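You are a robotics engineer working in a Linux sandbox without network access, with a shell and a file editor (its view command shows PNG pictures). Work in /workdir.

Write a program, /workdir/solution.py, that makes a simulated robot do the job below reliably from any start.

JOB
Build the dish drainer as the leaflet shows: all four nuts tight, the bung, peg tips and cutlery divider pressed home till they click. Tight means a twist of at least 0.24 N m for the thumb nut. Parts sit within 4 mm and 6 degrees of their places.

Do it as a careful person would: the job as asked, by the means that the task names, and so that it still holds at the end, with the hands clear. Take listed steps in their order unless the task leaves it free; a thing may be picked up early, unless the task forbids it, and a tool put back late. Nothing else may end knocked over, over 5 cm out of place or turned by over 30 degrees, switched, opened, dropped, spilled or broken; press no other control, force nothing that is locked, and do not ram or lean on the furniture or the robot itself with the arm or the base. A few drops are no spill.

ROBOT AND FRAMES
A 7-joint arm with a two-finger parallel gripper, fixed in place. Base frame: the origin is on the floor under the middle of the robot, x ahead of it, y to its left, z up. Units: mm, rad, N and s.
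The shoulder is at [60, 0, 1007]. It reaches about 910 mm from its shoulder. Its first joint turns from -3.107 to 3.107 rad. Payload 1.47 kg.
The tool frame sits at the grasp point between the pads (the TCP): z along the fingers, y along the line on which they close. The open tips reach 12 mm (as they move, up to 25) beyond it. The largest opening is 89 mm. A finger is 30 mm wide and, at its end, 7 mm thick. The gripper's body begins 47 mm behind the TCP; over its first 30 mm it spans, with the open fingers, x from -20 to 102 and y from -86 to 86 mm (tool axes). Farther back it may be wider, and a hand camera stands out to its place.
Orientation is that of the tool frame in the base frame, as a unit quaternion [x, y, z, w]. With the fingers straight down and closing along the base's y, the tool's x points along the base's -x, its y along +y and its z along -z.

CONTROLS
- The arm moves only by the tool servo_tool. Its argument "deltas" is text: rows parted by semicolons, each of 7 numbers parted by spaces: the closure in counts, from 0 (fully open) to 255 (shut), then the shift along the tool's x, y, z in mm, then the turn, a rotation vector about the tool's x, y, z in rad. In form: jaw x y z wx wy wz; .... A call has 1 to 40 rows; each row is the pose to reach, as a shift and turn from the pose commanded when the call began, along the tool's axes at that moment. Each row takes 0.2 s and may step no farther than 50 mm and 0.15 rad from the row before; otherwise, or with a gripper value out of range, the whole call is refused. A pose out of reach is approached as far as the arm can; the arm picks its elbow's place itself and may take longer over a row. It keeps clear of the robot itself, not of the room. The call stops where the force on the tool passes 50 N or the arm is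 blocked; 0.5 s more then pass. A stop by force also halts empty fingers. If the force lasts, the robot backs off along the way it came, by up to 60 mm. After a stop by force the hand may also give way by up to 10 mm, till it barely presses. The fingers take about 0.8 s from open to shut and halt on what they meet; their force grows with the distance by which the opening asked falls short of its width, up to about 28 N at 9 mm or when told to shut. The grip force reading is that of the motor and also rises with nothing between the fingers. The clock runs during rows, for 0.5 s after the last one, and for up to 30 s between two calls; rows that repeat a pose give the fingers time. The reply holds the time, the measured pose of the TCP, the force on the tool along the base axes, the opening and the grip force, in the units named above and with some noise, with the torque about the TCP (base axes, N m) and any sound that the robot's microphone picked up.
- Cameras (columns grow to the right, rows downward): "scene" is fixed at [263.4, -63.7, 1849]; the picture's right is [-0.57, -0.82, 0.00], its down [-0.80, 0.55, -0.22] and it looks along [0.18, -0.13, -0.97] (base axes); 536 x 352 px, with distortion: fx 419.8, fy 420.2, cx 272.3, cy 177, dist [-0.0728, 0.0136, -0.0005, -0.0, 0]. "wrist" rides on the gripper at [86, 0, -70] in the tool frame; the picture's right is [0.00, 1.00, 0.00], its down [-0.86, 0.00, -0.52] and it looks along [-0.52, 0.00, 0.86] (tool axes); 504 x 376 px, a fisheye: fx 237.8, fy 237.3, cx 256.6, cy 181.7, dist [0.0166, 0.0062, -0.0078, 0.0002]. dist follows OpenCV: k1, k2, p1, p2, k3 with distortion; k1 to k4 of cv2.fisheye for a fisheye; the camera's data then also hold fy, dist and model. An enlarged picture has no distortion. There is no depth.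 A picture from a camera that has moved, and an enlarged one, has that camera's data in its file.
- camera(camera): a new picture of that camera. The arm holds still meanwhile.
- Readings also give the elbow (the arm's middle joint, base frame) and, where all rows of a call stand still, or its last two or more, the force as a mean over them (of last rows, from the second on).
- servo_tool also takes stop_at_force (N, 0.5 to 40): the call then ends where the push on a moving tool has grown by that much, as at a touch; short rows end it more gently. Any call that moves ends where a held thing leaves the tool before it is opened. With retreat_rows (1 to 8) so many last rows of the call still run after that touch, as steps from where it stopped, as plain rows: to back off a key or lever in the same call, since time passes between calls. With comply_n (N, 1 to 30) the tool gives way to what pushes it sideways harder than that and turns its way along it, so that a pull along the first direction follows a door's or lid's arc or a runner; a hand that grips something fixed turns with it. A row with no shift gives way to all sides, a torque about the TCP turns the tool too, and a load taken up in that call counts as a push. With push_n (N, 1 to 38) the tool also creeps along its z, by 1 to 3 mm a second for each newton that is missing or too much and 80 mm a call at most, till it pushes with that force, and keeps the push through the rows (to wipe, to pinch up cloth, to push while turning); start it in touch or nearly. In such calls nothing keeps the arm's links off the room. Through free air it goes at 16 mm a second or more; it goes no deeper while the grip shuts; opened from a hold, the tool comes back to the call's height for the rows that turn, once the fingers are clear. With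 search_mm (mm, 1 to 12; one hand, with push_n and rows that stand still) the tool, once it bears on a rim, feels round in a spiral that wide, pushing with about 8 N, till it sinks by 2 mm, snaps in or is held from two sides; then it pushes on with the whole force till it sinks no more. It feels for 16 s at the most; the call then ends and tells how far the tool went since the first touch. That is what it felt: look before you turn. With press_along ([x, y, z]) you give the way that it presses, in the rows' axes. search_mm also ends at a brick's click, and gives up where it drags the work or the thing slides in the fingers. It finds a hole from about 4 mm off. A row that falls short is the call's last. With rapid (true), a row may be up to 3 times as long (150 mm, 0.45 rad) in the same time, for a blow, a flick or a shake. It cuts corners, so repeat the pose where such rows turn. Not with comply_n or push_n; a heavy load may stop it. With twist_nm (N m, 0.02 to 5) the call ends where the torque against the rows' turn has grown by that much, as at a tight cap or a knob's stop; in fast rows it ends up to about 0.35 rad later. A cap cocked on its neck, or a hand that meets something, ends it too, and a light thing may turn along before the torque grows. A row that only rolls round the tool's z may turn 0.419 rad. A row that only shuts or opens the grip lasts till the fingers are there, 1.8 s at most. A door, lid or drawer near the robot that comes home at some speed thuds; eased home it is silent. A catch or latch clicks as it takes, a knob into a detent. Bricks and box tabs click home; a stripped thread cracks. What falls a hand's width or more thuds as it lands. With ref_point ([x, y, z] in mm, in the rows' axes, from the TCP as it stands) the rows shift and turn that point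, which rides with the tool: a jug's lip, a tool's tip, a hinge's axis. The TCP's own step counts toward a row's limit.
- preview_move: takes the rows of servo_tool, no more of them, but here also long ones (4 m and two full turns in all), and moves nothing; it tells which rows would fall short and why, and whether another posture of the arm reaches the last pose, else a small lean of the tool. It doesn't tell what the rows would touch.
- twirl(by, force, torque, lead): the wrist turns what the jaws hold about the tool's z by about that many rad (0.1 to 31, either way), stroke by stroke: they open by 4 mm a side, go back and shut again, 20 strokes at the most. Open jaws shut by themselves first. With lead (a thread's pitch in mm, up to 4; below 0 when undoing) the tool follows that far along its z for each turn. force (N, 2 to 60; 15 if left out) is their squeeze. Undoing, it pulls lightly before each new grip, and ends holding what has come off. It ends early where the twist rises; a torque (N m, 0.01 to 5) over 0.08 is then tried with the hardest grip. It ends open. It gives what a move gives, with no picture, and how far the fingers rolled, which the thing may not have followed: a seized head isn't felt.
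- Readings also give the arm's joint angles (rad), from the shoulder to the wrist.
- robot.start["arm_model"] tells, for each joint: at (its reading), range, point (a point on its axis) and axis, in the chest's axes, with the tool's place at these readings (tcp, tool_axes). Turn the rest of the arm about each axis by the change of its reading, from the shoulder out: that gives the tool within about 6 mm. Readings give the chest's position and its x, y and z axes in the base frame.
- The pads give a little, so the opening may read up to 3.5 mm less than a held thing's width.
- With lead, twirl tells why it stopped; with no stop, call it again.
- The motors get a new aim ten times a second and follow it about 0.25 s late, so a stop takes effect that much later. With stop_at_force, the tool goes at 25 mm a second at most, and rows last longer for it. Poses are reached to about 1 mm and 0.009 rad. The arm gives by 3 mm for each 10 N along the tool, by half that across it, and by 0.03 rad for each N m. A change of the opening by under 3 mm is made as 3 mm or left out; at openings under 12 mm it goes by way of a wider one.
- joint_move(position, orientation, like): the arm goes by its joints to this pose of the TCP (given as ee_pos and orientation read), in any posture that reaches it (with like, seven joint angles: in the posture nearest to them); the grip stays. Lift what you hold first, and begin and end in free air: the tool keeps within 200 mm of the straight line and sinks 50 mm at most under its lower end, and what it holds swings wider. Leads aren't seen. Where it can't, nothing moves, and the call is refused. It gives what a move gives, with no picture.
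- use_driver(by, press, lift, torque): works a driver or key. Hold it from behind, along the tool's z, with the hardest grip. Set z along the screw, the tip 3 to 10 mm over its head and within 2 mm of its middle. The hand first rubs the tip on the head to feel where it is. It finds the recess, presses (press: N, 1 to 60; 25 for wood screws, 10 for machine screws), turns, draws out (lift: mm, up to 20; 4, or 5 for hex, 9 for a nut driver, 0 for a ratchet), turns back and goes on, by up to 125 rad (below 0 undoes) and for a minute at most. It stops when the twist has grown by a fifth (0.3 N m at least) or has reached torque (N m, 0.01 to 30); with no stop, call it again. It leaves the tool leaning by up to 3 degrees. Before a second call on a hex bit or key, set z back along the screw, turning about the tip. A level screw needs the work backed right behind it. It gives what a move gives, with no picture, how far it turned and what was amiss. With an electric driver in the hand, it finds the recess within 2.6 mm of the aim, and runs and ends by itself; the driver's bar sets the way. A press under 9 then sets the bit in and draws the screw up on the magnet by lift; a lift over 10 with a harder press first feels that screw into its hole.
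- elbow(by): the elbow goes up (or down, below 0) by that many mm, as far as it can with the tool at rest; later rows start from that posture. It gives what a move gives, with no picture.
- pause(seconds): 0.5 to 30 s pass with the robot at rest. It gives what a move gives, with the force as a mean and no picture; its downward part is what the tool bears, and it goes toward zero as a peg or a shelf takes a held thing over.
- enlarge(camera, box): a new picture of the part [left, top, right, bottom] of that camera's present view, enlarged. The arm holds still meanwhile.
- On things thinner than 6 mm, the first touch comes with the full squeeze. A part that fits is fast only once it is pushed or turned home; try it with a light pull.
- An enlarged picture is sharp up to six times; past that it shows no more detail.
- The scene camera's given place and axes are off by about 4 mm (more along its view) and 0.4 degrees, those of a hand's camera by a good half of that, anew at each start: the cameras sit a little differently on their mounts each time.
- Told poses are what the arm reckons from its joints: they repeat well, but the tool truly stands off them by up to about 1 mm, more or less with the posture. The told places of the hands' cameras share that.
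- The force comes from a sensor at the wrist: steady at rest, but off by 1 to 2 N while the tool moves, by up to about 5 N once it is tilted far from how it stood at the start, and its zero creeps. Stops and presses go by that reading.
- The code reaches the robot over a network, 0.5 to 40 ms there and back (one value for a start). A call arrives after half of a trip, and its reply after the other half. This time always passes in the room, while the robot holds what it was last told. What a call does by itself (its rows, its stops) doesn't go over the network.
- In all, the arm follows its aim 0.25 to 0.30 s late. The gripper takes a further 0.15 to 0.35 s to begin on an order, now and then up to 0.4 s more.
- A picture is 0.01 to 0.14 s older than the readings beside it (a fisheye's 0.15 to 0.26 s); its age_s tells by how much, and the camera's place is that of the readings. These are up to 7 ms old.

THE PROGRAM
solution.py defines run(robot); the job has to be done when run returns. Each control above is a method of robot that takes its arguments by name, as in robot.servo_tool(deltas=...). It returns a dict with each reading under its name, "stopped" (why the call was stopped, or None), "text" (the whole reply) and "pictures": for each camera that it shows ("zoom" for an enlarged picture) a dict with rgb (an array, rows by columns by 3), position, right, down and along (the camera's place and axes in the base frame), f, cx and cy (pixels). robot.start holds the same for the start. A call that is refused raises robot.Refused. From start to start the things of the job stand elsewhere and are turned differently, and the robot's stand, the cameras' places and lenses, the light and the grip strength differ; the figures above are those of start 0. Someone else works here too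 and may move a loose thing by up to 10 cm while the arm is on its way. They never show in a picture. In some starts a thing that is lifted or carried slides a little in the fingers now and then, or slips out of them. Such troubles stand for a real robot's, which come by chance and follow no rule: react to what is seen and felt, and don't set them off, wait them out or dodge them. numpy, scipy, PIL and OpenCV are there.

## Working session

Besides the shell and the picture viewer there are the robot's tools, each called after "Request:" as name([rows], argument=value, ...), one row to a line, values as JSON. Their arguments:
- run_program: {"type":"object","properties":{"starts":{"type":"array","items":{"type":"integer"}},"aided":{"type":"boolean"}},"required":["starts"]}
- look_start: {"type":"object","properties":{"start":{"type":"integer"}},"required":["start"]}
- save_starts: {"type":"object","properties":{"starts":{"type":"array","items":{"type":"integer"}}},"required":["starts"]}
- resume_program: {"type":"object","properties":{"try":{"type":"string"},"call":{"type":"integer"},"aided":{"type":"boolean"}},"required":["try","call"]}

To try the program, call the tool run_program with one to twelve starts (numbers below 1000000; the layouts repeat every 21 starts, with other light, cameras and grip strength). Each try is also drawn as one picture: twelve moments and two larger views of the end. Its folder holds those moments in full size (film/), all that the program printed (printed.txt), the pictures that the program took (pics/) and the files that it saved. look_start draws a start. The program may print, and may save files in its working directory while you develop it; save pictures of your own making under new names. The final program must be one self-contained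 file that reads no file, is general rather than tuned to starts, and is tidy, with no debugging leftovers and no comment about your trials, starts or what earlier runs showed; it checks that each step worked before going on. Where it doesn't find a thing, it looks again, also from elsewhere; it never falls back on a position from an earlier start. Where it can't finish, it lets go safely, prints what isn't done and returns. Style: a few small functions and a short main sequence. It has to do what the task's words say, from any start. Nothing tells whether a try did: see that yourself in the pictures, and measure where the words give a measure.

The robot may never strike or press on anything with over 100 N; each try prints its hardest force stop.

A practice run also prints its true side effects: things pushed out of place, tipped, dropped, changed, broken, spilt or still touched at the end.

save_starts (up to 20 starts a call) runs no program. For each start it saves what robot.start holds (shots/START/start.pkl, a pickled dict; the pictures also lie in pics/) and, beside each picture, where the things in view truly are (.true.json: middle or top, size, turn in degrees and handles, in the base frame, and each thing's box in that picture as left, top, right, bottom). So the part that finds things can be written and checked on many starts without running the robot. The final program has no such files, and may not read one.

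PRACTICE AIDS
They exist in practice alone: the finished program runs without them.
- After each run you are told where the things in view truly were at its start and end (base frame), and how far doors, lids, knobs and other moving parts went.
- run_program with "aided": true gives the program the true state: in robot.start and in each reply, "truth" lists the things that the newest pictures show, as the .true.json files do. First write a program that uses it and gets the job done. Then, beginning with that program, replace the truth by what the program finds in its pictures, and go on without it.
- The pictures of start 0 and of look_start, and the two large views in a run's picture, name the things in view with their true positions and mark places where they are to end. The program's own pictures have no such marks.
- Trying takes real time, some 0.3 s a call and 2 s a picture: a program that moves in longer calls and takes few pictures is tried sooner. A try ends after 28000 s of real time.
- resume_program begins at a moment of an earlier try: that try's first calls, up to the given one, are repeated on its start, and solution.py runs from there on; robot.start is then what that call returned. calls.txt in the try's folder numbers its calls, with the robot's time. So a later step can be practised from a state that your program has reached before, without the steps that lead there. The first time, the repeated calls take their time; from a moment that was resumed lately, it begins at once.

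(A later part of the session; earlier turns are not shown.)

```bash
cd /workdir; ls; ls src dev; wc -l src/*.py; cat dev/mk.sh
```

```text
dev
pics
runs
shots
solution.py
src
start0
dev:
around.sh
base.py
cal.py
cal1.py
cal2.py
cal3.py
cal4.py
cal5.py
cal6.py
cal7.py
chk.py
chk2.py
col.py
e1.py
e10.py
e2.py
e3.py
e4.py
e5.py
e6.py
e7.py
e8.py
e9.py
ed.py
ev.sh
fk.py
held.py
hooks.py
lib0.py
ltile.py
m_scene0.png
m_scene1.png
m_scene2.png
m_wrist0.png
m_wrist1.png
m_wrist2.png
mk.sh
mont.py
old
plan.py
scores.py
show.sh
st.py
stats.py
sv.py
t.png
t1.py
t2.png
t2.py
t3.png
t3.py
tile.py
tipfit.py
x1.pkl
x1.py
x2.pkl
x2.py
x3.py
x_common.py
yaw.py

src:
a_geom.py
b_view.py
c_kit.py
d_spot.py
e_arm.py
f_bench.py
g_pick.py
h_place.py
  240 src/a_geom.py
  190 src/b_view.py
  139 src/c_kit.py
   93 src/d_spot.py
  206 src/e_arm.py
  359 src/f_bench.py
  208 src/g_pick.py
  300 src/h_place.py
 1735 total
#!/bin/bash
# usage: mk.sh [experiment file]  (dev build with hooks)
cd /workdir; cat src/*.py $1 dev/hooks.py > solution.py; python3 -m py_compile solution.py && rm -rf __pycache__
```

```bash
cd /workdir; cat src/a*.py src/b*.py
```

```text
"""Builds the dish drainer: bung, rails, nuts, hoops, pegs, peg tips, cup and divider."""
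import copy
import itertools
import re
from dataclasses import dataclass

import cv2
import numpy as np
from numpy.linalg import inv
from scipy.optimize import least_squares
from scipy.spatial import cKDTree
from scipy.spatial.transform import Rotation

# ---------------------------------------------------------------- poses (4 x 4, mm and rad)

UP = np.array([0.0, 0.0, 1.0])
SAME = np.eye(4)


def first(entry):
    return entry[0]


def unit(v):
    return v / (np.linalg.norm(v, axis=-1, keepdims=True) + 1e-12)


def wrap(angle, period=2 * np.pi):
    return (angle + period / 2) % period - period / 2


def frame(axes, origin):
    pose = np.eye(4)
    pose[:3, :3], pose[:3, 3] = axes, origin
    return pose


def shift(x=0.0, y=0.0, z=0.0):
    return frame(np.eye(3), (x, y, z))


def turn(x=0.0, y=0.0, z=0.0):
    return frame(Rotation.from_rotvec([x, y, z]).as_matrix(), 0)


def from_twist(twist):
    return frame(Rotation.from_rotvec(twist[3:]).as_matrix(), twist[:3])


def to_twist(pose):
    return np.r_[pose[:3, 3], Rotation.from_matrix(pose[:3, :3]).as_rotvec()]


def apply(pose, points):
    return np.asarray(points, float) @ pose[:3, :3].T + pose[:3, 3]


def heading(pose):
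    return np.arctan2(pose[1, 0], pose[0, 0])


def lean(pose):
    return np.arccos(np.clip(pose[2, 2], -1, 1))


def apart(a, b):
    """Level distance between two poses."""
    return np.linalg.norm(a[:2, 3] - b[:2, 3])


def differ(a, b, distance, angle):
    twist = np.abs(to_twist(inv(a) @ b))
    return twist[:3].max() > distance or twist[3:].max() > angle


def upright(pose, height):
    """The pose stood up straight about its point at this height."""
    return shift(*apply(pose, (0, 0, height))) @ turn(z=heading(pose)) @ shift(z=-height)


def along(corners, step):
    """Evenly spaced points on a polyline, with their directions."""
    corners = np.asarray(corners, float)
    run = np.r_[0, np.cumsum(np.linalg.norm(np.diff(corners, axis=0), axis=1))]
    count = max(2, int(run[-1] / step))
    at = (np.arange(count) + 0.5) * run[-1] / count
    piece = np.clip(np.searchsorted(run, at) - 1, 0, len(corners) - 2)
    way = unit(corners[piece + 1] - corners[piece])
    return corners[piece] + way * (at - run[piece])[:, None], way


def circle(radius, z, step, centre=(0, 0)):
    angle = np.linspace(0, 2 * np.pi, max(12, int(2 * np.pi * radius / step)), endpoint=False)
    c, s = np.cos(angle), np.sin(angle)
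    return np.c_[centre[0] + radius * c, centre[1] + radius * s, 0 * c + z], np.c_[-s, c, 0 * c]


def joined(curves):
    return tuple(np.concatenate(part) for part in zip(*curves))


# ---------------------------------------------------------------- solids and their outlines

class Solid:
    """A body that lies within the box from low to high."""

    def hides(self, eye, points):
        """Which points it hides from the eye."""
        ray = unit(eye - points) + 1e-9
        a, b = (self.low - points) / ray, (self.high - points) / ray
        enter = np.maximum(np.minimum(a, b).max(1), 0.6)
        leave = np.minimum(np.maximum(a, b).min(1), np.linalg.norm(eye - points, axis=1))
        hidden = enter < leave
        if hidden.any():
            stages = enter[hidden, None] + (leave - enter)[hidden, None] * np.linspace(0, 1, 48) ** 1.5
            hidden[hidden] = self.inside(points[hidden, None] + ray[hidden, None] * stages[..., None]).any(1)
        return hidden


class Turned(Solid):
    """A solid of revolution about z, from an anticlockwise outline of (radius, z) corners."""

    def __init__(self, *profile):
        self.profile = np.array(profile, float)
        side = unit(np.roll(self.profile, -1, axis=0) - self.profile)
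        self.normals = np.c_[side[:, 1], -side[:, 0]]
        radius, top = self.profile.max(0)
        self.low, self.high = np.array([-radius, -radius, self.profile[:, 1].min()]), np.array([radius, radius, top])
        cells = np.round((self.profile - [0, self.low[2] - 1]) * 10).astype(np.int32)
        section = cv2.fillPoly(np.zeros(cells.max(0)[::-1] + 10, np.uint8), [cells], 1)
        self.section = cv2.erode(section, np.ones((5, 5), np.uint8)) > 0

    def inside(self, p):
        rows, cols = self.section.shape
        row = np.clip((p[..., 2] - self.low[2] + 1) * 10 + 0.5, 0, rows - 1).astype(int)
        col = np.clip(np.hypot(p[..., 0], p[..., 1]) * 10 + 0.5, 0, cols - 1).astype(int)
        return self.section[row, col]

    def cloud(self):
        rings = np.r_[self.profile, along(self.profile, 10)[0]]
        return np.vstack([circle(r, z, 6)[0] for r, z in rings])

    def outline(self, eye, step):
        curves, out, azimuth = [], np.hypot(eye[0], eye[1]), np.arctan2(eye[1], eye[0])
        for i, (r, z) in enumerate(self.profile):
            before, after = self.normals[i - 1], self.normals[i]
            if r > 0:
                points, ways = circle(r, z, step)
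                toward = points[:, :2] @ eye[:2] / r - r
                faces = [n[0] * toward + n[1] * (eye[2] - z) > 0 for n in (before, after)]
                sharp = before[0] * after[1] - before[1] * after[0] > 0.4
                keep = faces[0] | faces[1] if sharp else faces[0] ^ faces[1]
                curves.append((points[keep], ways[keep]))
            ends = np.array([(r, z), self.profile[(i + 1) % len(self.profile)]])
            graze = after[0] * r + after[1] * (z - eye[2])
            if after[0] > 0.1 and abs(graze) < after[0] * out:
                for angle in azimuth + np.array([-1, 1]) * np.arccos(graze / (after[0] * out)):
                    line = np.c_[np.outer(ends[:, 0], [np.cos(angle), np.sin(angle)]), ends[:, 1]]
                    curves.append(along(line, step))
        return joined(curves)


class Block(Solid):
    """A box between two corners, with upright bores of (x, radius) on its middle line."""

    def __init__(self, a, b, bores=()):
        self.low, self.high, self.bores = np.minimum(a, b).astype(float), np.maximum(a, b).astype(float), bores

    def inside(self, p):
        return ((p > self.low + 0.2) & (p < self.high - 0.2)).all(-1)

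    def distance(self, p):
        """How far points lie outside the box; below 0 inside."""
        beyond = np.maximum(self.low - p, p - self.high)
        return np.linalg.norm(np.maximum(beyond, 0), axis=1) + np.minimum(beyond.max(1), 0)

    def cloud(self):
        lines = [np.linspace(a, b, 2 + int((b - a) / 10)) for a, b in zip(self.low[:2], self.high[:2])]
        return np.stack(np.meshgrid(*lines, [self.low[2], self.high[2]]), -1).reshape(-1, 3)

    def outline(self, eye, step):
        corners = np.array(list(itertools.product(*zip(self.low, self.high))))
        edges = [along([a, b], step) for a, b in itertools.combinations(corners, 2) if np.count_nonzero(a != b) == 1]
        face = self.high[2] if eye[2] > self.low[2] else self.low[2]
        return joined(edges + [circle(r, face, step / 3, (x, 0)) for x, r in self.bores])


class Wire(Solid):
    """A round wire along a polyline."""

    def __init__(self, path, radius):
        self.path, self.radius = np.array(path, float), radius
        self.low, self.high = self.path.min(0) - radius, self.path.max(0) + radius
        self.core = cKDTree(along(path, radius / 4)[0])

    def inside(self, p):
        return np.isfinite(self.core.query(p, distance_upper_bound=self.radius - 0.2)[0])

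    def cloud(self):
        points = along(self.path, 8)[0]
        return np.vstack([points + self.radius * way for way in np.r_[np.eye(3), -np.eye(3)[:2]]])

    def outline(self, eye, step):
        points, ways = along(self.path, step)
        across = np.cross(ways, unit(points - eye))
        clear = np.linalg.norm(across, axis=1) > 0.1
        points, ways, across = points[clear], ways[clear], unit(across[clear]) * self.radius
        return joined([(points + across, ways), (points - across, ways)])


class Rim(Wire):
    """The rounded upper edge of a tray, anticlockwise; its far sides stand out against the blue table."""

    def hides(self, eye, points):
        return np.zeros(len(points), bool)

    def outline(self, eye, step):
        points, ways = along(self.path, 0.7 * step)
        far = (np.cross(ways, UP) * (points - eye)).sum(1) > 0
        return (points + self.radius * unit(np.cross(points - eye, ways)))[far], ways[far]


class Shape:
    """Solids at their poses, with the spacing of their outlines' points."""

    def __init__(self, solids, step):
        self.solids = [entry if isinstance(entry, tuple) else (entry, SAME) for entry in solids]
        self.step = step
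        self.cloud = np.vstack([apply(at, solid.cloud()) for solid, at in self.solids])

    def placed(self, pose):
        return [(solid, pose @ at) for solid, at in self.solids]

    def outline(self, eye):
        """The points of its edges as seen from eye, hidden ones too; their directions; which are on a rim."""
        curves = [(solid, at) + solid.outline(apply(inv(at), eye), self.step) for solid, at in self.solids]
        return joined([(apply(at, points), ways @ at[:3, :3].T, np.full(len(points), isinstance(solid, Rim)))
                       for solid, at, points, ways in curves])


# ---------------------------------------------------------------- pictures and fitting

TONES = np.float32([[1 / 3, 1 / 3, 1 / 3], [0.8, 0, -0.8], [-0.6, 1.2, -0.6]])  # brightness and two hues


class View:
    """A picture with its camera's pose, and the placed solids that block its sight."""

    def __init__(self, picture, pose, covers=()):
        self.rgb, self.pose, self.eye, self.covers = picture["rgb"], pose, pose[:3, 3], list(covers)
        self.focal = np.array([picture["f"], picture.get("fy", picture["f"])])
        self.lens = np.r_[picture["dist"][::-1], 1] if picture.get("model") == "fisheye" else None
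        self.centre = np.array([picture["cx"], picture["cy"]]) - (0 if self.lens is None else 0.5)
        self.size = np.array(self.rgb.shape[1::-1])
        self.cache = {}

    def behind(self, covers):
        view = copy.copy(self)
        view.covers = self.covers + list(covers)
        return view

    def reduced(self, factor):
        view = copy.copy(self)
        view.rgb = cv2.resize(self.rgb, None, fx=factor, fy=factor, interpolation=cv2.INTER_AREA)
        view.focal, view.centre = self.focal * factor, (self.centre + 0.5) * factor - 0.5
        view.size, view.cache = np.array(view.rgb.shape[1::-1]), {}
        return view

    def project(self, points):
        p = apply(inv(self.pose), points)
        out = np.hypot(p[..., :1], p[..., 1:2]) + 1e-9
        if self.lens is None:
            r = np.minimum(out / np.maximum(p[..., 2:], 1e-3), 50)
        else:
            angle = np.arctan2(out, p[..., 2:])
            r = angle * np.polyval(self.lens, np.minimum(angle, 1.3) ** 2)
        return p[..., :2] / out * r * self.focal + self.centre

    def shows(self, points, margin=3):
        """Which points lie in the picture and are not covered."""
        points = np.atleast_2d(points)
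        pixels = self.project(points)
        seen = ((pixels >= margin) & (pixels < self.size - 1 - margin)).all(1)
        if self.lens is not None:
            seen &= np.linalg.norm(pixels - self.centre, axis=1) < self.size[0] / 2 - 6
        for solid, at in self.covers:
            seen[seen] = ~solid.hides(apply(inv(at), self.eye), apply(inv(at), points[seen]))
        return seen

    def scale(self, point):
        """Pixels per mm at a point."""
        across = unit(np.cross(point - self.eye, self.pose[:3, 1]))
        return float(np.linalg.norm(self.project(point + across) - self.project(point)))

    def smooth(self, blur):
        if blur not in self.cache:
            self.cache[blur] = cv2.GaussianBlur(self.rgb.astype(np.float32), (0, 0), blur) + 12
        return self.cache[blur]

    def edges(self, blur):
        """Edge directions as doubled angles; length 1 at a clear edge, 0 where there is none."""
        if ("edges", blur) not in self.cache:
            dy, dx = np.gradient(np.log(self.smooth(blur)) @ TONES.T * blur, axis=(0, 1))
            power = (dx * dx + dy * dy).sum(2)
            floor = 0.012 ** 2 + 2 * np.median(power)
            self.cache["edges", blur] = ((dx + 1j * dy) ** 2).sum(2) / (power + floor)
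        return self.cache["edges", blur]


def told_pose(picture):
    axes = np.array([picture["right"], picture["down"], picture["along"]]).T
    return frame(Rotation.from_matrix(axes).as_matrix(), picture["position"])


def sample(image, pixels):
    pixels = pixels.astype(np.float32)
    return cv2.remap(image, pixels[..., 0], pixels[..., 1], cv2.INTER_LINEAR, borderMode=cv2.BORDER_REPLICATE)


def seen_outline(view, shape, pose):
    outline = shape.outline(apply(inv(pose), view.eye))
    seen = view.behind(shape.placed(pose)).shows(apply(pose, outline[0]))
    return [column[seen] for column in outline]


def drawn(view, pose, points, ways):
    """Where outline points fall in a picture, and the outline's normals there."""
    pixels = view.project(apply(pose, points))
    way = unit(view.project(apply(pose, points + 0.1 * ways)) - pixels)
    return pixels, np.c_[way[:, 1], -way[:, 0]]


def agreement(view, pixels, normals, blur):
    """How well an outline lies on the picture's edges: 1 at best."""
    at = np.round(pixels).astype(int)
    inside = ((at >= 0) & (at < view.size)).all(-1)
    at = np.clip(at, 0, view.size - 1)
    doubled = (normals[:, 0] - 1j * normals[:, 1]) ** 2
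    return ((view.edges(blur)[at[..., 1], at[..., 0]] * doubled).real * inside).mean(-1)


def match(views, shape, pose):
    """How well the shape at this pose agrees with the pictures: about 0.7 if it is there, 0 if not."""
    total, count = 0.0, 0
    for view in views:
        points, ways, _ = seen_outline(view, shape, pose)
        if len(points):
            total += len(points) * agreement(view, *drawn(view, pose, points, ways), 1.4)
            count += len(points)
    return total / max(count, 30)


def slide(view, shape, pose, reach, plane):
    """The best score and pose within reach (mm) of a pose, moving along the one or two rows of plane."""
    points, ways, _ = seen_outline(view, shape, pose)
    if len(points) < 12:
        return -1.0, pose
    thin = slice(None, None, 1 + len(points) // 400)
    pixels, normals = drawn(view, pose, points[thin], ways[thin])
    gain = np.array([view.project(apply(pose, points[thin]) + axis) - pixels for axis in plane])
    scale = np.median(np.linalg.norm(gain, axis=2).max(0))
    pace = float(np.clip(np.round(reach * scale / 20), 1, 4))
    count = np.ceil(reach * scale / pace)
    line = np.arange(-count, count + 1) * pace / scale
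    moves = np.stack(np.meshgrid(*[line] * len(plane)), -1).reshape(-1, len(plane))
    moves = moves[np.linalg.norm(moves, axis=1) <= reach]
    scores = agreement(view, pixels + np.tensordot(moves, gain, 1), normals, 1.0 + 0.5 * pace)
    return scores.max(), shift(*(moves[scores.argmax()] @ plane)) @ pose


def nearest_edges(view, pixels, normals, rim, span):
    """For each outline pixel: how far along its normal an edge lies, and how clear it is (0 to 1)."""
    line = np.arange(-span - 1, span + 1.01, 0.5)
    colours = sample(view.smooth(1.0), pixels[:, None] + normals[:, None] * line[:, None])
    tones = colours / colours.mean(1, keepdims=True) @ TONES.T
    change = tones[:, 2:] - tones[:, :-2]
    reddening = colours[:, 2:] - colours[:, :-2]
    reddening = (reddening[..., 0] - 0.75 * reddening[..., 2]) / colours.mean((1, 2))[:, None]
    slope = np.where(rim[:, None], np.maximum(reddening - 0.03, 0), np.linalg.norm(change, axis=2))
    left, mid, right = slope[:, :-2], slope[:, 1:-1], slope[:, 2:]
    clear = mid ** 2 / (mid ** 2 + 0.025 ** 2) * ((mid >= left) & (mid > right))
    best = np.arange(len(mid)), (clear * np.exp(-(line[2:-2] / span) ** 2)).argmax(1)
    bend = np.minimum((left - 2 * mid + right)[best], -1e-6)
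    return line[2:-2][best[1]] + np.clip(0.25 * (left - right)[best] / bend, -0.25, 0.25), clear[best]


def refine(views, shape, pose, expected, spread, about, spans=(8, 6, 5, 4, 3, 2.5, 2, 2)):
    """Pulls a pose onto the pictures' edges. It may differ from `expected` by about `spread`
    (three shifts and three turns, in the frame `about`)."""
    spread = np.maximum(spread, 1e-5)
    twist = to_twist(inv(about) @ pose @ inv(expected) @ about)
    for k, span in enumerate(spans):
        if k % 3 == 0:
            outlines = [[view] + seen_outline(view, shape, pose) for view in views]
        rows, gaps, weights = [], [], []
        for view, points, ways, rim in outlines:
            if len(points) < 6:
                continue
            pixels, normals = drawn(view, pose, points, ways)
            gap, clear = nearest_edges(view, pixels, normals, rim, span)
            places = apply(pose, points)
            gain = np.stack([((view.project(places + 0.1 * axis) - pixels) * normals).sum(1) * 10
                             for axis in about[:3, :3].T], 1)
            rows.append(np.c_[gain, np.cross(apply(inv(about), places) - twist[:3], gain)])
            gaps.append(gap)
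            weights.append(clear * np.where(rim, 3, 1))
        if not rows:
            break
        rows, gaps, weights = np.vstack(rows), np.concatenate(gaps), np.concatenate(weights)
        weights *= 60 / max(len(gaps), 60)
        step = np.zeros(6)
        for _ in range(4):
            weight = weights / (1 + ((gaps - rows @ step) / (0.35 * span)) ** 2)
            step = np.linalg.solve(rows.T @ (rows * weight[:, None]) + np.diag(spread ** -2.0),
                                   rows.T @ (gaps * weight) - twist / spread ** 2)
        twist = twist + step
        pose = about @ from_twist(twist) @ inv(about) @ expected
    return pose


def fit(views, shape, expected, spread, reach, about=None, guesses=None, plane=np.eye(3)[:2]):
    """The score and pose of a shape near where it is expected: each guess is slid over the first
    picture, and the best are refined on all."""
    about = expected if about is None else about
    slid = [slide(views[0], shape, guess, reach, plane) for guess in guesses or [expected]]
    slid.sort(key=first, reverse=True)
    poses = [refine(views, shape, pose, expected, spread, about) for _, pose in slid[:2]]
    return max(((match(views, shape, pose), pose) for pose in poses), key=first)
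```

```bash
cd /workdir; cat src/c*.py src/d*.py src/e*.py
```

```text
# ---------------------------------------------------------------- the kit (z from each thing's underside)

@dataclass(eq=False)
class Kind:
    name: str
    shape: Shape
    marks: list  # (tone, points, weight): where its colour is to be seen, and where not
    period: float = 0.0  # the turn after which it looks the same; 0 if it is round
    width: float = 0.0  # where it is gripped
    tips: float = 0.0  # the height of the fingertips on it
    grip: float = 0.0  # the height at which the pads bear on it

    @property
    def tone(self):
        return self.marks[0][0]

    @property
    def top(self):
        return self.shape.cloud[:, 2].max()

    @property
    def middle(self):
        """The middle of its coloured part."""
        return shift(z=self.grip if self is HOOP else self.top / 2)

    @property
    def size(self):
        return np.linalg.norm(apply(inv(self.middle), self.shape.cloud), axis=1).max()

    @property
    def long(self):
        return self.period == np.pi

    def resting(self, pose, level):
        """The pose, raised or lowered until the thing touches a level."""
        return shift(z=level - apply(pose, self.shape.cloud)[:, 2].min()) @ pose


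def rounded(x, y, radius, z):
    """A rectangle with round corners, from its half sides."""
    angle = (np.linspace(0, 1, 7) + np.arange(4)[:, None]).ravel() * np.pi / 2
    corner = np.repeat([(1, 1), (-1, 1), (-1, -1), (1, -1)], 7, axis=0) * (x - radius, y - radius)
    path = np.c_[corner + radius * np.c_[np.cos(angle), np.sin(angle)], 0 * angle + z]
    return np.r_[path, path[:1]]


def patch(tone, z, inner, outer):
    """Marks for a colour that is seen on one loop (half sides and corner radius) and not on a wider one."""
    return [(tone, along(rounded(*loop, z), 4)[0], weight) for loop, weight in ((inner, 1.0), (outer, -1.0))]


def strip(tone, left, right, y, z, weight):
    return tone, along([(left, y, z), (right, y, z)], 4)[0], weight


def tube(bore, mouth, outer, top):
    return Turned((bore, FLOOR), (outer, FLOOR), (outer, top), (mouth, top), (bore, top - mouth + bore))


def hoop_shape():
    bend = np.linspace(0, np.pi / 2, 8)
    corner = np.c_[23 + 22 * np.cos(bend), 0 * bend, 73 + 22 * np.sin(bend)]
    wire = Wire(np.r_[[(45, 0, 14)], corner, [(19, 0, 95)]], 2.9)
    foot = Turned((0, 0), (2.5, 0), (3.5, 1), (3.5, 14), (0, 14))
    sleeve = Turned((0, -19), (4.6, -19), (6.1, -17), (6.1, 17), (4.6, 19), (0, 19))
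    return Shape([wire, (wire, turn(z=np.pi)), (foot, shift(45)), (foot, shift(-45)),
                  (sleeve, shift(z=95) @ turn(y=np.pi / 2))], 1.5)


FLOOR = 13.0
STUDS = [(x, y) for y in (12, -78) for x in (-120, 120)]
SOCKETS = [(x, 75) for x in (-118, -46, 26)]
RING, DRAIN = (106, 75), (18, -33)
HOLES = (-72, -36, 0, 36, 72)
STUD = Turned((0, FLOOR), (4, FLOOR), (4, 39.5), (3, 42), (0, 42))
STUD_END = Turned((0, 0), (4, 0), (4, 8.5), (3, 11), (0, 11))
RING_TUBE, DRAIN_TUBE, SOCKET_TUBE = tube(29.3, 31.4, 33.5, 22), tube(8.7, 10.3, 15, 20), tube(7.3, 8.9, 13, 35)
BAR = Block((-21.4, -1.5, 2), (21.4, 1.5, 16))

BASE = Kind("base", Shape([Rim(rounded(153.2, 113.2, 14.7, 18.2), 1.8), (RING_TUBE, shift(*RING)),
                           (DRAIN_TUBE, shift(*DRAIN))] + [(STUD, shift(*at)) for at in STUDS]
                          + [(SOCKET_TUBE, shift(*at)) for at in SOCKETS], 1.5),
            patch("white", 18, (145, 105, 10), (165, 125, 20)), np.pi)
LEAFLET = Kind("leaflet", Shape([(Block((-210, 0, -1), (210, 300, 1)), turn(x=np.pi / 3))], 6),
               [strip("white", -200, 200, 0.58 * z, z, 0.3) for z in (12, 80, 150)]
               + [strip("table", -200, 200, -10, 0, 0.5), strip("table", -200, 200, 46, 80, -0.5)]
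               + [strip("white", x, x + 20, 0.58 * z, z, -0.15) for x in (-240, 220) for z in (12, 80)], 2 * np.pi)
HOLDER = Kind("holder", Shape([Block((-95, -95, 0), (95, 95, 20))], 3),
              patch("brown", 20, (87, 87, 4), (106, 106, 4)), np.pi / 2)
BUNG = Kind("bung", Shape([Turned((0, 0), (7.25, 0), (8.5, 1.5), (8.5, 6), (13, 6), (13, 9), (6, 9), (7.5, 24), (6, 26),
                                  (0, 26))], 0.8),
            patch("black", 12, (7, 7, 7), (23, 23, 23)), width=15, tips=10, grip=20)
RAIL = Kind("rail", Shape([Block((-135, -12, 0), (135, 12, 18), [(x, 4) for x in HOLES + (-120, 120)])], 3),
            patch("bamboo", 16, (128, 7, 2), (146, 22, 2)), np.pi, width=24, tips=3.5, grip=11)
NUT = Kind("nut", Shape([Turned((5.7, 0), (8.8, 0), (8.8, 4.2), (12.85, 4.2), (12.85, 16.1), (4.2, 16.1),
                                (4.2, 1.5))], 0.8),
           patch("amber", 14, (8.5, 8.5, 8.5), (22, 22, 22)), width=25.7, tips=3.5, grip=11.5)
HOOP = Kind("hoop", hoop_shape(), [strip("teal", -15, 15, 0, 95, 1)], np.pi, width=12.2, tips=72, grip=95)
PEG = Kind("peg", Shape([Turned((0, 0), (6, 0), (7, 1), (7, 105), (5, 105), (5, 113.5), (3.7, 115), (0, 115))], 1),
           patch("bamboo", 110, (3, 3, 3), (15, 15, 15)), width=14, tips=78, grip=86)
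TIP = Kind("tip", Shape([Turned((0, 10), (5, 10), (5, 0), (10.4, 0), (10.4, 10.5), (9.4, 16.8), (5.5, 20.9),
                                (0, 20.9))], 0.8),
           patch("teal", 12, (6, 6, 6), (21, 21, 21)), width=21, tips=2.5, grip=10.5)
CUP = Kind("cup", Shape([Turned((0, 0), (28.3, 0), (28.3, 100), (25.7, 100), (25.7, 3), (0, 3))], 2),
           patch("teal", 98, (25, 25, 25), (38, 38, 38)) + [("teal", circle(22, 4, 4)[0], 0.3)],
           width=56.6, tips=68, grip=76)
DIVIDER = Kind("divider", Shape([Turned((21.4, 0), (24.5, 0), (24.5, 6.7), (29, 6.7), (29, 16.8), (21.4, 16.8)),
                                 BAR, (BAR, turn(z=np.pi / 2))], 1.5),
               patch("white", 15, (25, 25, 25), (39, 39, 39)), np.pi / 2, width=58, tips=7, grip=12)

LOOSE = (RAIL, CUP, DIVIDER, NUT, BUNG, TIP)  # what lies on the table, the largest first
SLOTS = [(HOOP, shift(x, -25, 4) @ turn(z=np.pi / 2)) for x in HOLES] + [(PEG, shift(x, 75, 4)) for x in (-60, 0, 60)]


@dataclass(eq=False)
class Step:
    kind: Kind
    seat: np.ndarray  # in the base's frame
    host: Shape  # what the part goes onto, in the seat's frame
    entry: float  # the height over the seat at which it can first meet its host
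    entered: float  # below this height it has found its way in


def host(solids, z, step=0.8):
    return Shape([(solid, shift(z=z) @ at) for solid, at in Shape(solids, step).solids], step)


RAIL_PAIR = [(Block((-135, -12, 0), (135, 12, 18), [(0, 4)]), shift(x) @ turn(z=np.pi / 2)) for x in (-45, 45)]
PLAN = ([Step(BUNG, shift(*DRAIN, 14), host([DRAIN_TUBE], -14), 6, 4.5)]
        + [Step(RAIL, shift(0, y, FLOOR), None, 29, 4) for y in (12, -78)]
        + [Step(NUT, shift(*at, 31), host([STUD_END], 0), 11, 7) for at in STUDS]
        + [Step(HOOP, shift(x, -33, FLOOR) @ turn(z=np.pi / 2), host(RAIL_PAIR, 0, 2), 18, 4) for x in HOLES]
        + [Step(PEG, shift(*at, FLOOR), host([SOCKET_TUBE], -FLOOR), 22, 4) for at in SOCKETS]
        + [Step(TIP, shift(*at, 118), host(PEG.shape.solids, -105), 10, 8.5) for at in SOCKETS]
        + [Step(CUP, shift(*RING, FLOOR), host([RING_TUBE], -FLOOR, 1.5), 9, 3.5),
           Step(DIVIDER, shift(*RING, 106.3), host(CUP.shape.solids, -93.3, 1.5), 6.7, 4)])
CLICKING = (BUNG, TIP, DIVIDER)


# ---------------------------------------------------------------- spotting things by their colours

# Log brightness, redness and greenness against the table's own.
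PALETTE = {"table": (-0.1, 0.05, 0), "black": (-1.0, 0.5, 0), "amber": (-0.35, 1.75, 0.36), "white": (0.5, 0.58, 0.02),
           "bamboo": (0.14, 1.1, 0.09), "brown": (-0.46, 1.23, 0.05), "teal": (-0.45, -0.4, 0.42)}
CELL = 4.0


def tones_of(view):
    """For each pixel, the number of its colour in the palette; one more for shade, -1 where the view is covered."""
    logs = np.log(cv2.GaussianBlur(view.rgb.astype(np.float32), (0, 0), 0.8) + 4)
    blue = np.where(logs.mean(2) > 3, logs[..., 2] - logs[..., 0], -1)
    relative = logs - np.median(logs[blue > np.percentile(blue, 92)], axis=0)
    colours = relative @ np.array([(1 / 3, 1 / 3, 1 / 3), (1, 0, -1), (-0.5, 1, -0.5)]).T
    tones = np.argmin([np.linalg.norm((colours - tone) * (0.6, 1, 2), axis=2) for tone in PALETTE.values()], axis=0)
    tones = tones.astype(np.int16)
    light = (40 * logs.mean(2)).astype(np.uint8)
    shaded = (tones == list(PALETTE).index("black")) & (light > cv2.medianBlur(light, 51) - 16.0)
    tones[shaded] = len(PALETTE)
    for solid, at in view.covers:
        cv2.fillConvexPoly(tones, cv2.convexHull(view.project(apply(at, solid.cloud())).astype(np.int32)), -1)
    rows, cols = np.indices(tones.shape)
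    tones[np.hypot(cols - view.centre[0], rows - view.centre[1]) > view.size[0] / 2 - 6] = -1
    return tones


class Survey:
    """The colours that some views show over a square of the table, height by height."""

    def __init__(self, views, middle, radius):
        self.views, self.tones, self.layers = views, [tones_of(view) for view in views], {}
        line = np.arange(-radius, radius + 1, CELL)
        self.cells = np.stack(np.broadcast_arrays(line[None], line[:, None], 0.0), -1) + middle
        self.table = cv2.erode(np.uint8(self.layer("table", 0) > 0.6), np.ones((4, 4), np.uint8))
        if self.table.any():
            cv2.fillConvexPoly(self.table, cv2.convexHull(cv2.findNonZero(self.table)), 1)

    def layer(self, tone, z):
        """The share of the views that show this colour at this height; steep views count most."""
        if (tone, z) not in self.layers:
            points = self.cells + z * UP
            seen = np.array([cv2.remap(tones, view.project(points).astype(np.float32), None, cv2.INTER_NEAREST,
                                       borderValue=-1) for view, tones in zip(self.views, self.tones)])
            weights = np.array([unit(view.eye - points)[..., 2] ** 6 for view in self.views]) * (seen >= 0)
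            share = (weights * (seen == list(PALETTE).index(tone))).sum(0) / (weights.sum(0) + 1e-3)
            self.layers[tone, z] = share.astype(np.float32)
        return self.layers[tone, z]

    def scores(self, marks, yaw):
        total = 0
        for tone, points, weight in marks:
            cells = np.round(apply(turn(z=yaw), points)[:, 1::-1] / CELL).astype(int)
            half = np.abs(cells).max()
            kernel = np.zeros((2 * half + 1, 2 * half + 1), np.float32)
            np.add.at(kernel, tuple((cells + half).T), weight / len(cells))
            total += cv2.filter2D(self.layer(tone, points[0, 2]), -1, kernel, borderType=cv2.BORDER_CONSTANT)
        return total

    def peaks(self, kind, count, yaws):
        """The poses that suit a kind's marks best, with their scores."""
        maps = np.array([cv2.GaussianBlur(self.scores(kind.marks, yaw), (0, 0), 0.7) for yaw in yaws])
        best, found = maps.max(0) * self.table, []
        while len(found) < count and best.max() > 0.3:
            row, col = np.unravel_index(best.argmax(), best.shape)
            pose = shift(*self.cells[row, col]) @ turn(z=yaws[maps[:, row, col].argmax()])
            found.append((best[row, col], pose))
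            extent = np.abs(kind.shape.cloud[:, :2]).max(0)
            best[(np.abs(apply(inv(pose), self.cells)[..., :2]) < extent * 1.5).all(-1)] = 0
        return found

    def patches(self, kind):
        """The middles of all patches of a kind's colour."""
        share = np.max([self.layer(kind.tone, z) for z in np.arange(8, kind.top + 20, 12)], axis=0) * self.table
        solid = cv2.erode(np.uint8(share > 0.7), np.ones((2, 2), np.uint8))
        middles = cv2.connectedComponentsWithStats(solid)[3][1:]
        return [shift(*self.cells[0, 0]) @ shift(*CELL * middle) for middle in middles]

    def find(self, kind, count=1, yaws=None):
        """Poses at which both the colours and the edges suit a kind, the best first."""
        if yaws is None:
            yaws = np.arange(0, kind.period, 0.075) if kind.shape.cloud[:, 0].max() > 50 else [0.0]
        found = []
        for colour, pose in self.peaks(kind, count + 2, yaws):
            views = sorted(self.views, key=lambda view: -view.shows(apply(pose, kind.shape.cloud[::5])).mean()
                           * view.scale(pose[:3, 3]))[:2]
            turns = {BASE: (0, np.pi), DIVIDER: np.arange(0, np.pi / 2, 0.2)}.get(kind, (0,))
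            spread = (10, 10, 0, 0, 0, 0.1 * bool(kind.period))
            score, pose = max((fit(views, kind.shape, pose @ turn(z=yaw), spread, 10) for yaw in turns), key=first)
            if score > 0.25 and score + colour > 0.85 and all(apart(pose, other) > 10 for _, other in found):
                found.append((score + colour, pose))
        return [pose for _, pose in sorted(found, key=first, reverse=True)[:count]]


# ---------------------------------------------------------------- the arm

SHOULDER = np.array([60.0, 0.0, 1007.0])
WIDEST = 88.8


class Trouble(Exception):
    """A step did not work."""


def tips_beyond(width):
    """How far the fingertips lie beyond the TCP at an opening."""
    return np.interp(width, [0, 14, 26, 61, 89], [24.5, 25, 25, 21, 12])


def hand_blocks(width):
    """The fingers, knuckles and palm in the tool frame."""
    tip, inner = tips_beyond(width), width / 2
    parts = [(15, 7, tip - 20, tip), (15, 12, tip - 50, tip - 20), (20, 42, -85, tip - 46)]
    return [Block((-x, side * inner, low), (x, side * (inner + thick), high))
            for side in (1, -1) for x, thick, low, high in parts] + [Block((-38, -65, -130), (38, 65, -62))]


CAMERA = Block((20, -18, -250), (108, 18, -60))


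def downward(yaw, pitch=0.0, roll=0.0):
    """Fingers down, the camera's side toward yaw; a pitch leans the fingers toward that side."""
    return turn(z=yaw) @ turn(x=np.pi) @ turn(y=pitch) @ turn(x=roll)


def bearing(point):
    return np.arctan2(point[1] - SHOULDER[1], point[0] - SHOULDER[0])


def to_polar(tool):
    """A tool pose as bearing, radius, height, the wrist's turn, and its lean."""
    azimuth, yaw = bearing(tool[:3, 3]), heading(tool)
    return np.r_[azimuth, apart(tool, shift(*SHOULDER)), tool[2, 3], wrap(azimuth - yaw),
                 to_twist(inv(downward(yaw)) @ tool)[3:]]


def from_polar(polar):
    azimuth, radius, z, wrist = polar[:4]
    place = shift(SHOULDER[0] + radius * np.cos(azimuth), SHOULDER[1] + radius * np.sin(azimuth), z)
    return place @ downward(azimuth - wrist) @ turn(*polar[4:])


def wrist_of(tool):
    """The arm's last two bends for a pose: behind the hand, and at the end of the forearm."""
    flange, axis = apply(tool, (0, 0, -247)), tool[:3, 2]
    inward = SHOULDER - flange
    return flange, flange + 76 * unit(inward - axis * (inward @ axis))


def stretch(tool):
    """The distance from shoulder to wrist that a pose needs; the arm has 140 to 650 mm."""
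    return np.linalg.norm(wrist_of(tool)[1] - SHOULDER)


def recline(tool):
    """How far the upper arm leans back for a pose; beyond 0.75 rad the arm meets the robot's body."""
    wrist, needed = wrist_of(tool)[1] - SHOULDER, stretch(tool)
    corner = np.arccos(np.clip((298 ** 2 + needed ** 2 - 351 ** 2) / (2 * 298 * needed), -1, 1))
    return np.arcsin(wrist[2] / needed) + corner - 1.394


def within_reach(tool, limit=625):
    """The pose, moved toward or away from the robot as far as it takes to be reached."""
    polar = to_polar(tool)
    while recline(from_polar(polar)) > 0.68:
        polar[1] += 5
    while stretch(from_polar(polar)) > limit and polar[1] > 300:
        polar[1] -= 5
    return from_polar(polar)


def arc(start, goal, wrist, pace=42.0):
    """Poses from start to goal that swing round the robot and keep the wrist off its stop."""
    a, b = to_polar(start), to_polar(goal)
    a[3] = wrist + wrap(a[3] - wrist)
    change = b - a
    length = np.linalg.norm([change[0] * max(a[1], b[1]), change[1], change[2]])
    angle = np.linalg.norm(np.r_[change[0] - change[3], change[4:]])
    count = int(np.ceil(max(length / pace, angle / 0.125, 0.01)))
    return [within_reach(from_polar(a + change * share), 640) for share in np.arange(1, count + 1) / count]


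def descent(height, goal):
    """Poses from a height straight down to a goal, as nearly over it as the arm reaches."""
    drop = height - goal[2, 3]
    return [within_reach(shift(z=z) @ goal, 640) for z in np.linspace(drop, 0, 2 + int(abs(drop) / 28))[1:-1]] + [goal]


class Arm:
    """The robot, with its latest readings and the place of its hand camera."""

    def __init__(self, robot):
        self.robot, self.now, self.jaw, self.still = robot, robot.start, 0, True
        self.lens = robot.start["pictures"]["wrist"]
        self.told_mount = self.mount = inv(self.tool) @ told_pose(self.lens)
        self.sounds = []
        self.aim = self.tool  # the pose last commanded, which the tool only reaches to about 1 mm

    @property
    def tool(self):
        return frame(Rotation.from_quat(self.now["orientation"]).as_matrix(), self.now["ee_pos"])

    @property
    def width(self):
        return self.now["grip_width"]

    @property
    def fingertips(self):
        return self.tool @ shift(z=tips_beyond(self.width))

    @property
    def joints(self):
        return self.now["joint angles"]

    def call(self, name, **arguments):
        try:
            self.now = getattr(self.robot, name)(**arguments)
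        except self.robot.Refused as reason:
            raise Trouble(f"{name} was refused: {reason}") from reason
        self.still = name == "pause"
        self.sounds += re.findall(r"heard: (\w+)", self.now["text"])
        astray = name != "servo_tool" and differ(self.aim, self.tool, 2, 0.015)
        if self.halted or astray or "push_n" in arguments:
            self.aim = self.tool
        elif self.still:
            self.aim = self.aim @ from_twist(0.3 * to_twist(inv(self.aim) @ self.tool))
        return self.now

    @property
    def halted(self):
        return bool(self.now["stopped"]) or "out of reach" in self.now["text"]

    def rest(self):
        if not self.still:
            self.call("pause", seconds=0.5)

    def aim_jaw(self, width):
        self.jaw = int(np.clip(round((WIDEST - width) / 0.349), 0, 255)) if width else 255

    def rows(self, twists, **options):
        """Runs rows from the pose last commanded; False if the arm stopped or fell short."""
        deltas = ";".join(f"{self.jaw} " + " ".join(f"{value:.4f}" for value in twist) for twist in twists)
        self.aim = self.aim @ from_twist(twists[-1])
        self.call("servo_tool", deltas=deltas, **options)
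        return not self.halted

    def follow(self, poses, **options):
        return all(self.rows([to_twist(inv(self.aim) @ pose) for pose in poses[i:i + 40]], **options)
                   for i in range(0, len(poses), 40))

    def move(self, goal, pace=40.0, **options):
        """Goes straight to a pose, by pace mm a row."""
        start = self.aim
        twist = to_twist(inv(start) @ goal)
        count = int(np.ceil(max(np.linalg.norm(twist[:3]) / pace, np.linalg.norm(twist[3:]) / 0.12, 0.01)))
        return self.follow([start @ from_twist(twist * (i + 1) / count) for i in range(count)], **options)

    def settle(self, goal):
        """Goes to a pose and takes out what is left, in the steps of 1 mm and half a degree that the arm makes."""
        self.move(goal)
        off = np.round(goal[:2, 3] - self.tool[:2, 3])
        spin = np.radians(0.5 * np.round(np.degrees(wrap(heading(goal) - heading(self.tool))) / 0.5))
        if (off.any() or spin) and not self.halted:
            self.move(frame((turn(z=spin) @ goal)[:3, :3], goal[:3, 3] + np.r_[off, 0]))

    def lift(self, height, pace=40.0, **options):
        return self.move(shift(z=height) @ self.aim, pace, **options)

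    def roll(self, angle, pace=0.41, lead=0.0, **options):
        """Turns the hand about its own axis, following a thread of this lead."""
        count = max(1, int(np.ceil(abs(angle) / pace)))
        twist = np.array([0, 0, lead * angle / (2 * np.pi), 0, 0, angle])
        return self.rows([twist * (i + 1) / count for i in range(count)], **options)

    def grip(self, width):
        self.aim_jaw(width)
        self.rows([np.zeros(6)])

    def view(self, picture):
        tool = self.tool
        error = tool @ self.mount @ inv(tool @ self.told_mount)
        pose = frame(error[:3, :3] @ told_pose(picture)[:3, :3], (tool @ self.mount)[:3, 3])
        return View(picture, pose, [(block, tool) for block in hand_blocks(self.width)])

    def look(self):
        self.rest()
        return self.view(self.robot.camera(camera="wrist")["pictures"]["wrist"])

    def zoom(self, points, margin=8.0):
        """An enlarged picture of some points and of margin mm round them."""
        self.rest()
        whole = View(self.lens, self.tool @ self.mount)
        pixels = np.clip(whole.project(points), 0, whole.size)
        low, high = pixels.min(0), pixels.max(0)
        side = int(np.clip((high - low).max() + 2 * margin * whole.scale(points.mean(0)), 84, 300))
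        corner = np.clip((low + high - side) / 2, 0, whole.size - side).astype(int)
        box = [int(value) for value in np.r_[corner, corner + side]]
        return self.view(self.robot.enlarge(camera="wrist", box=box)["pictures"]["zoom"])
```

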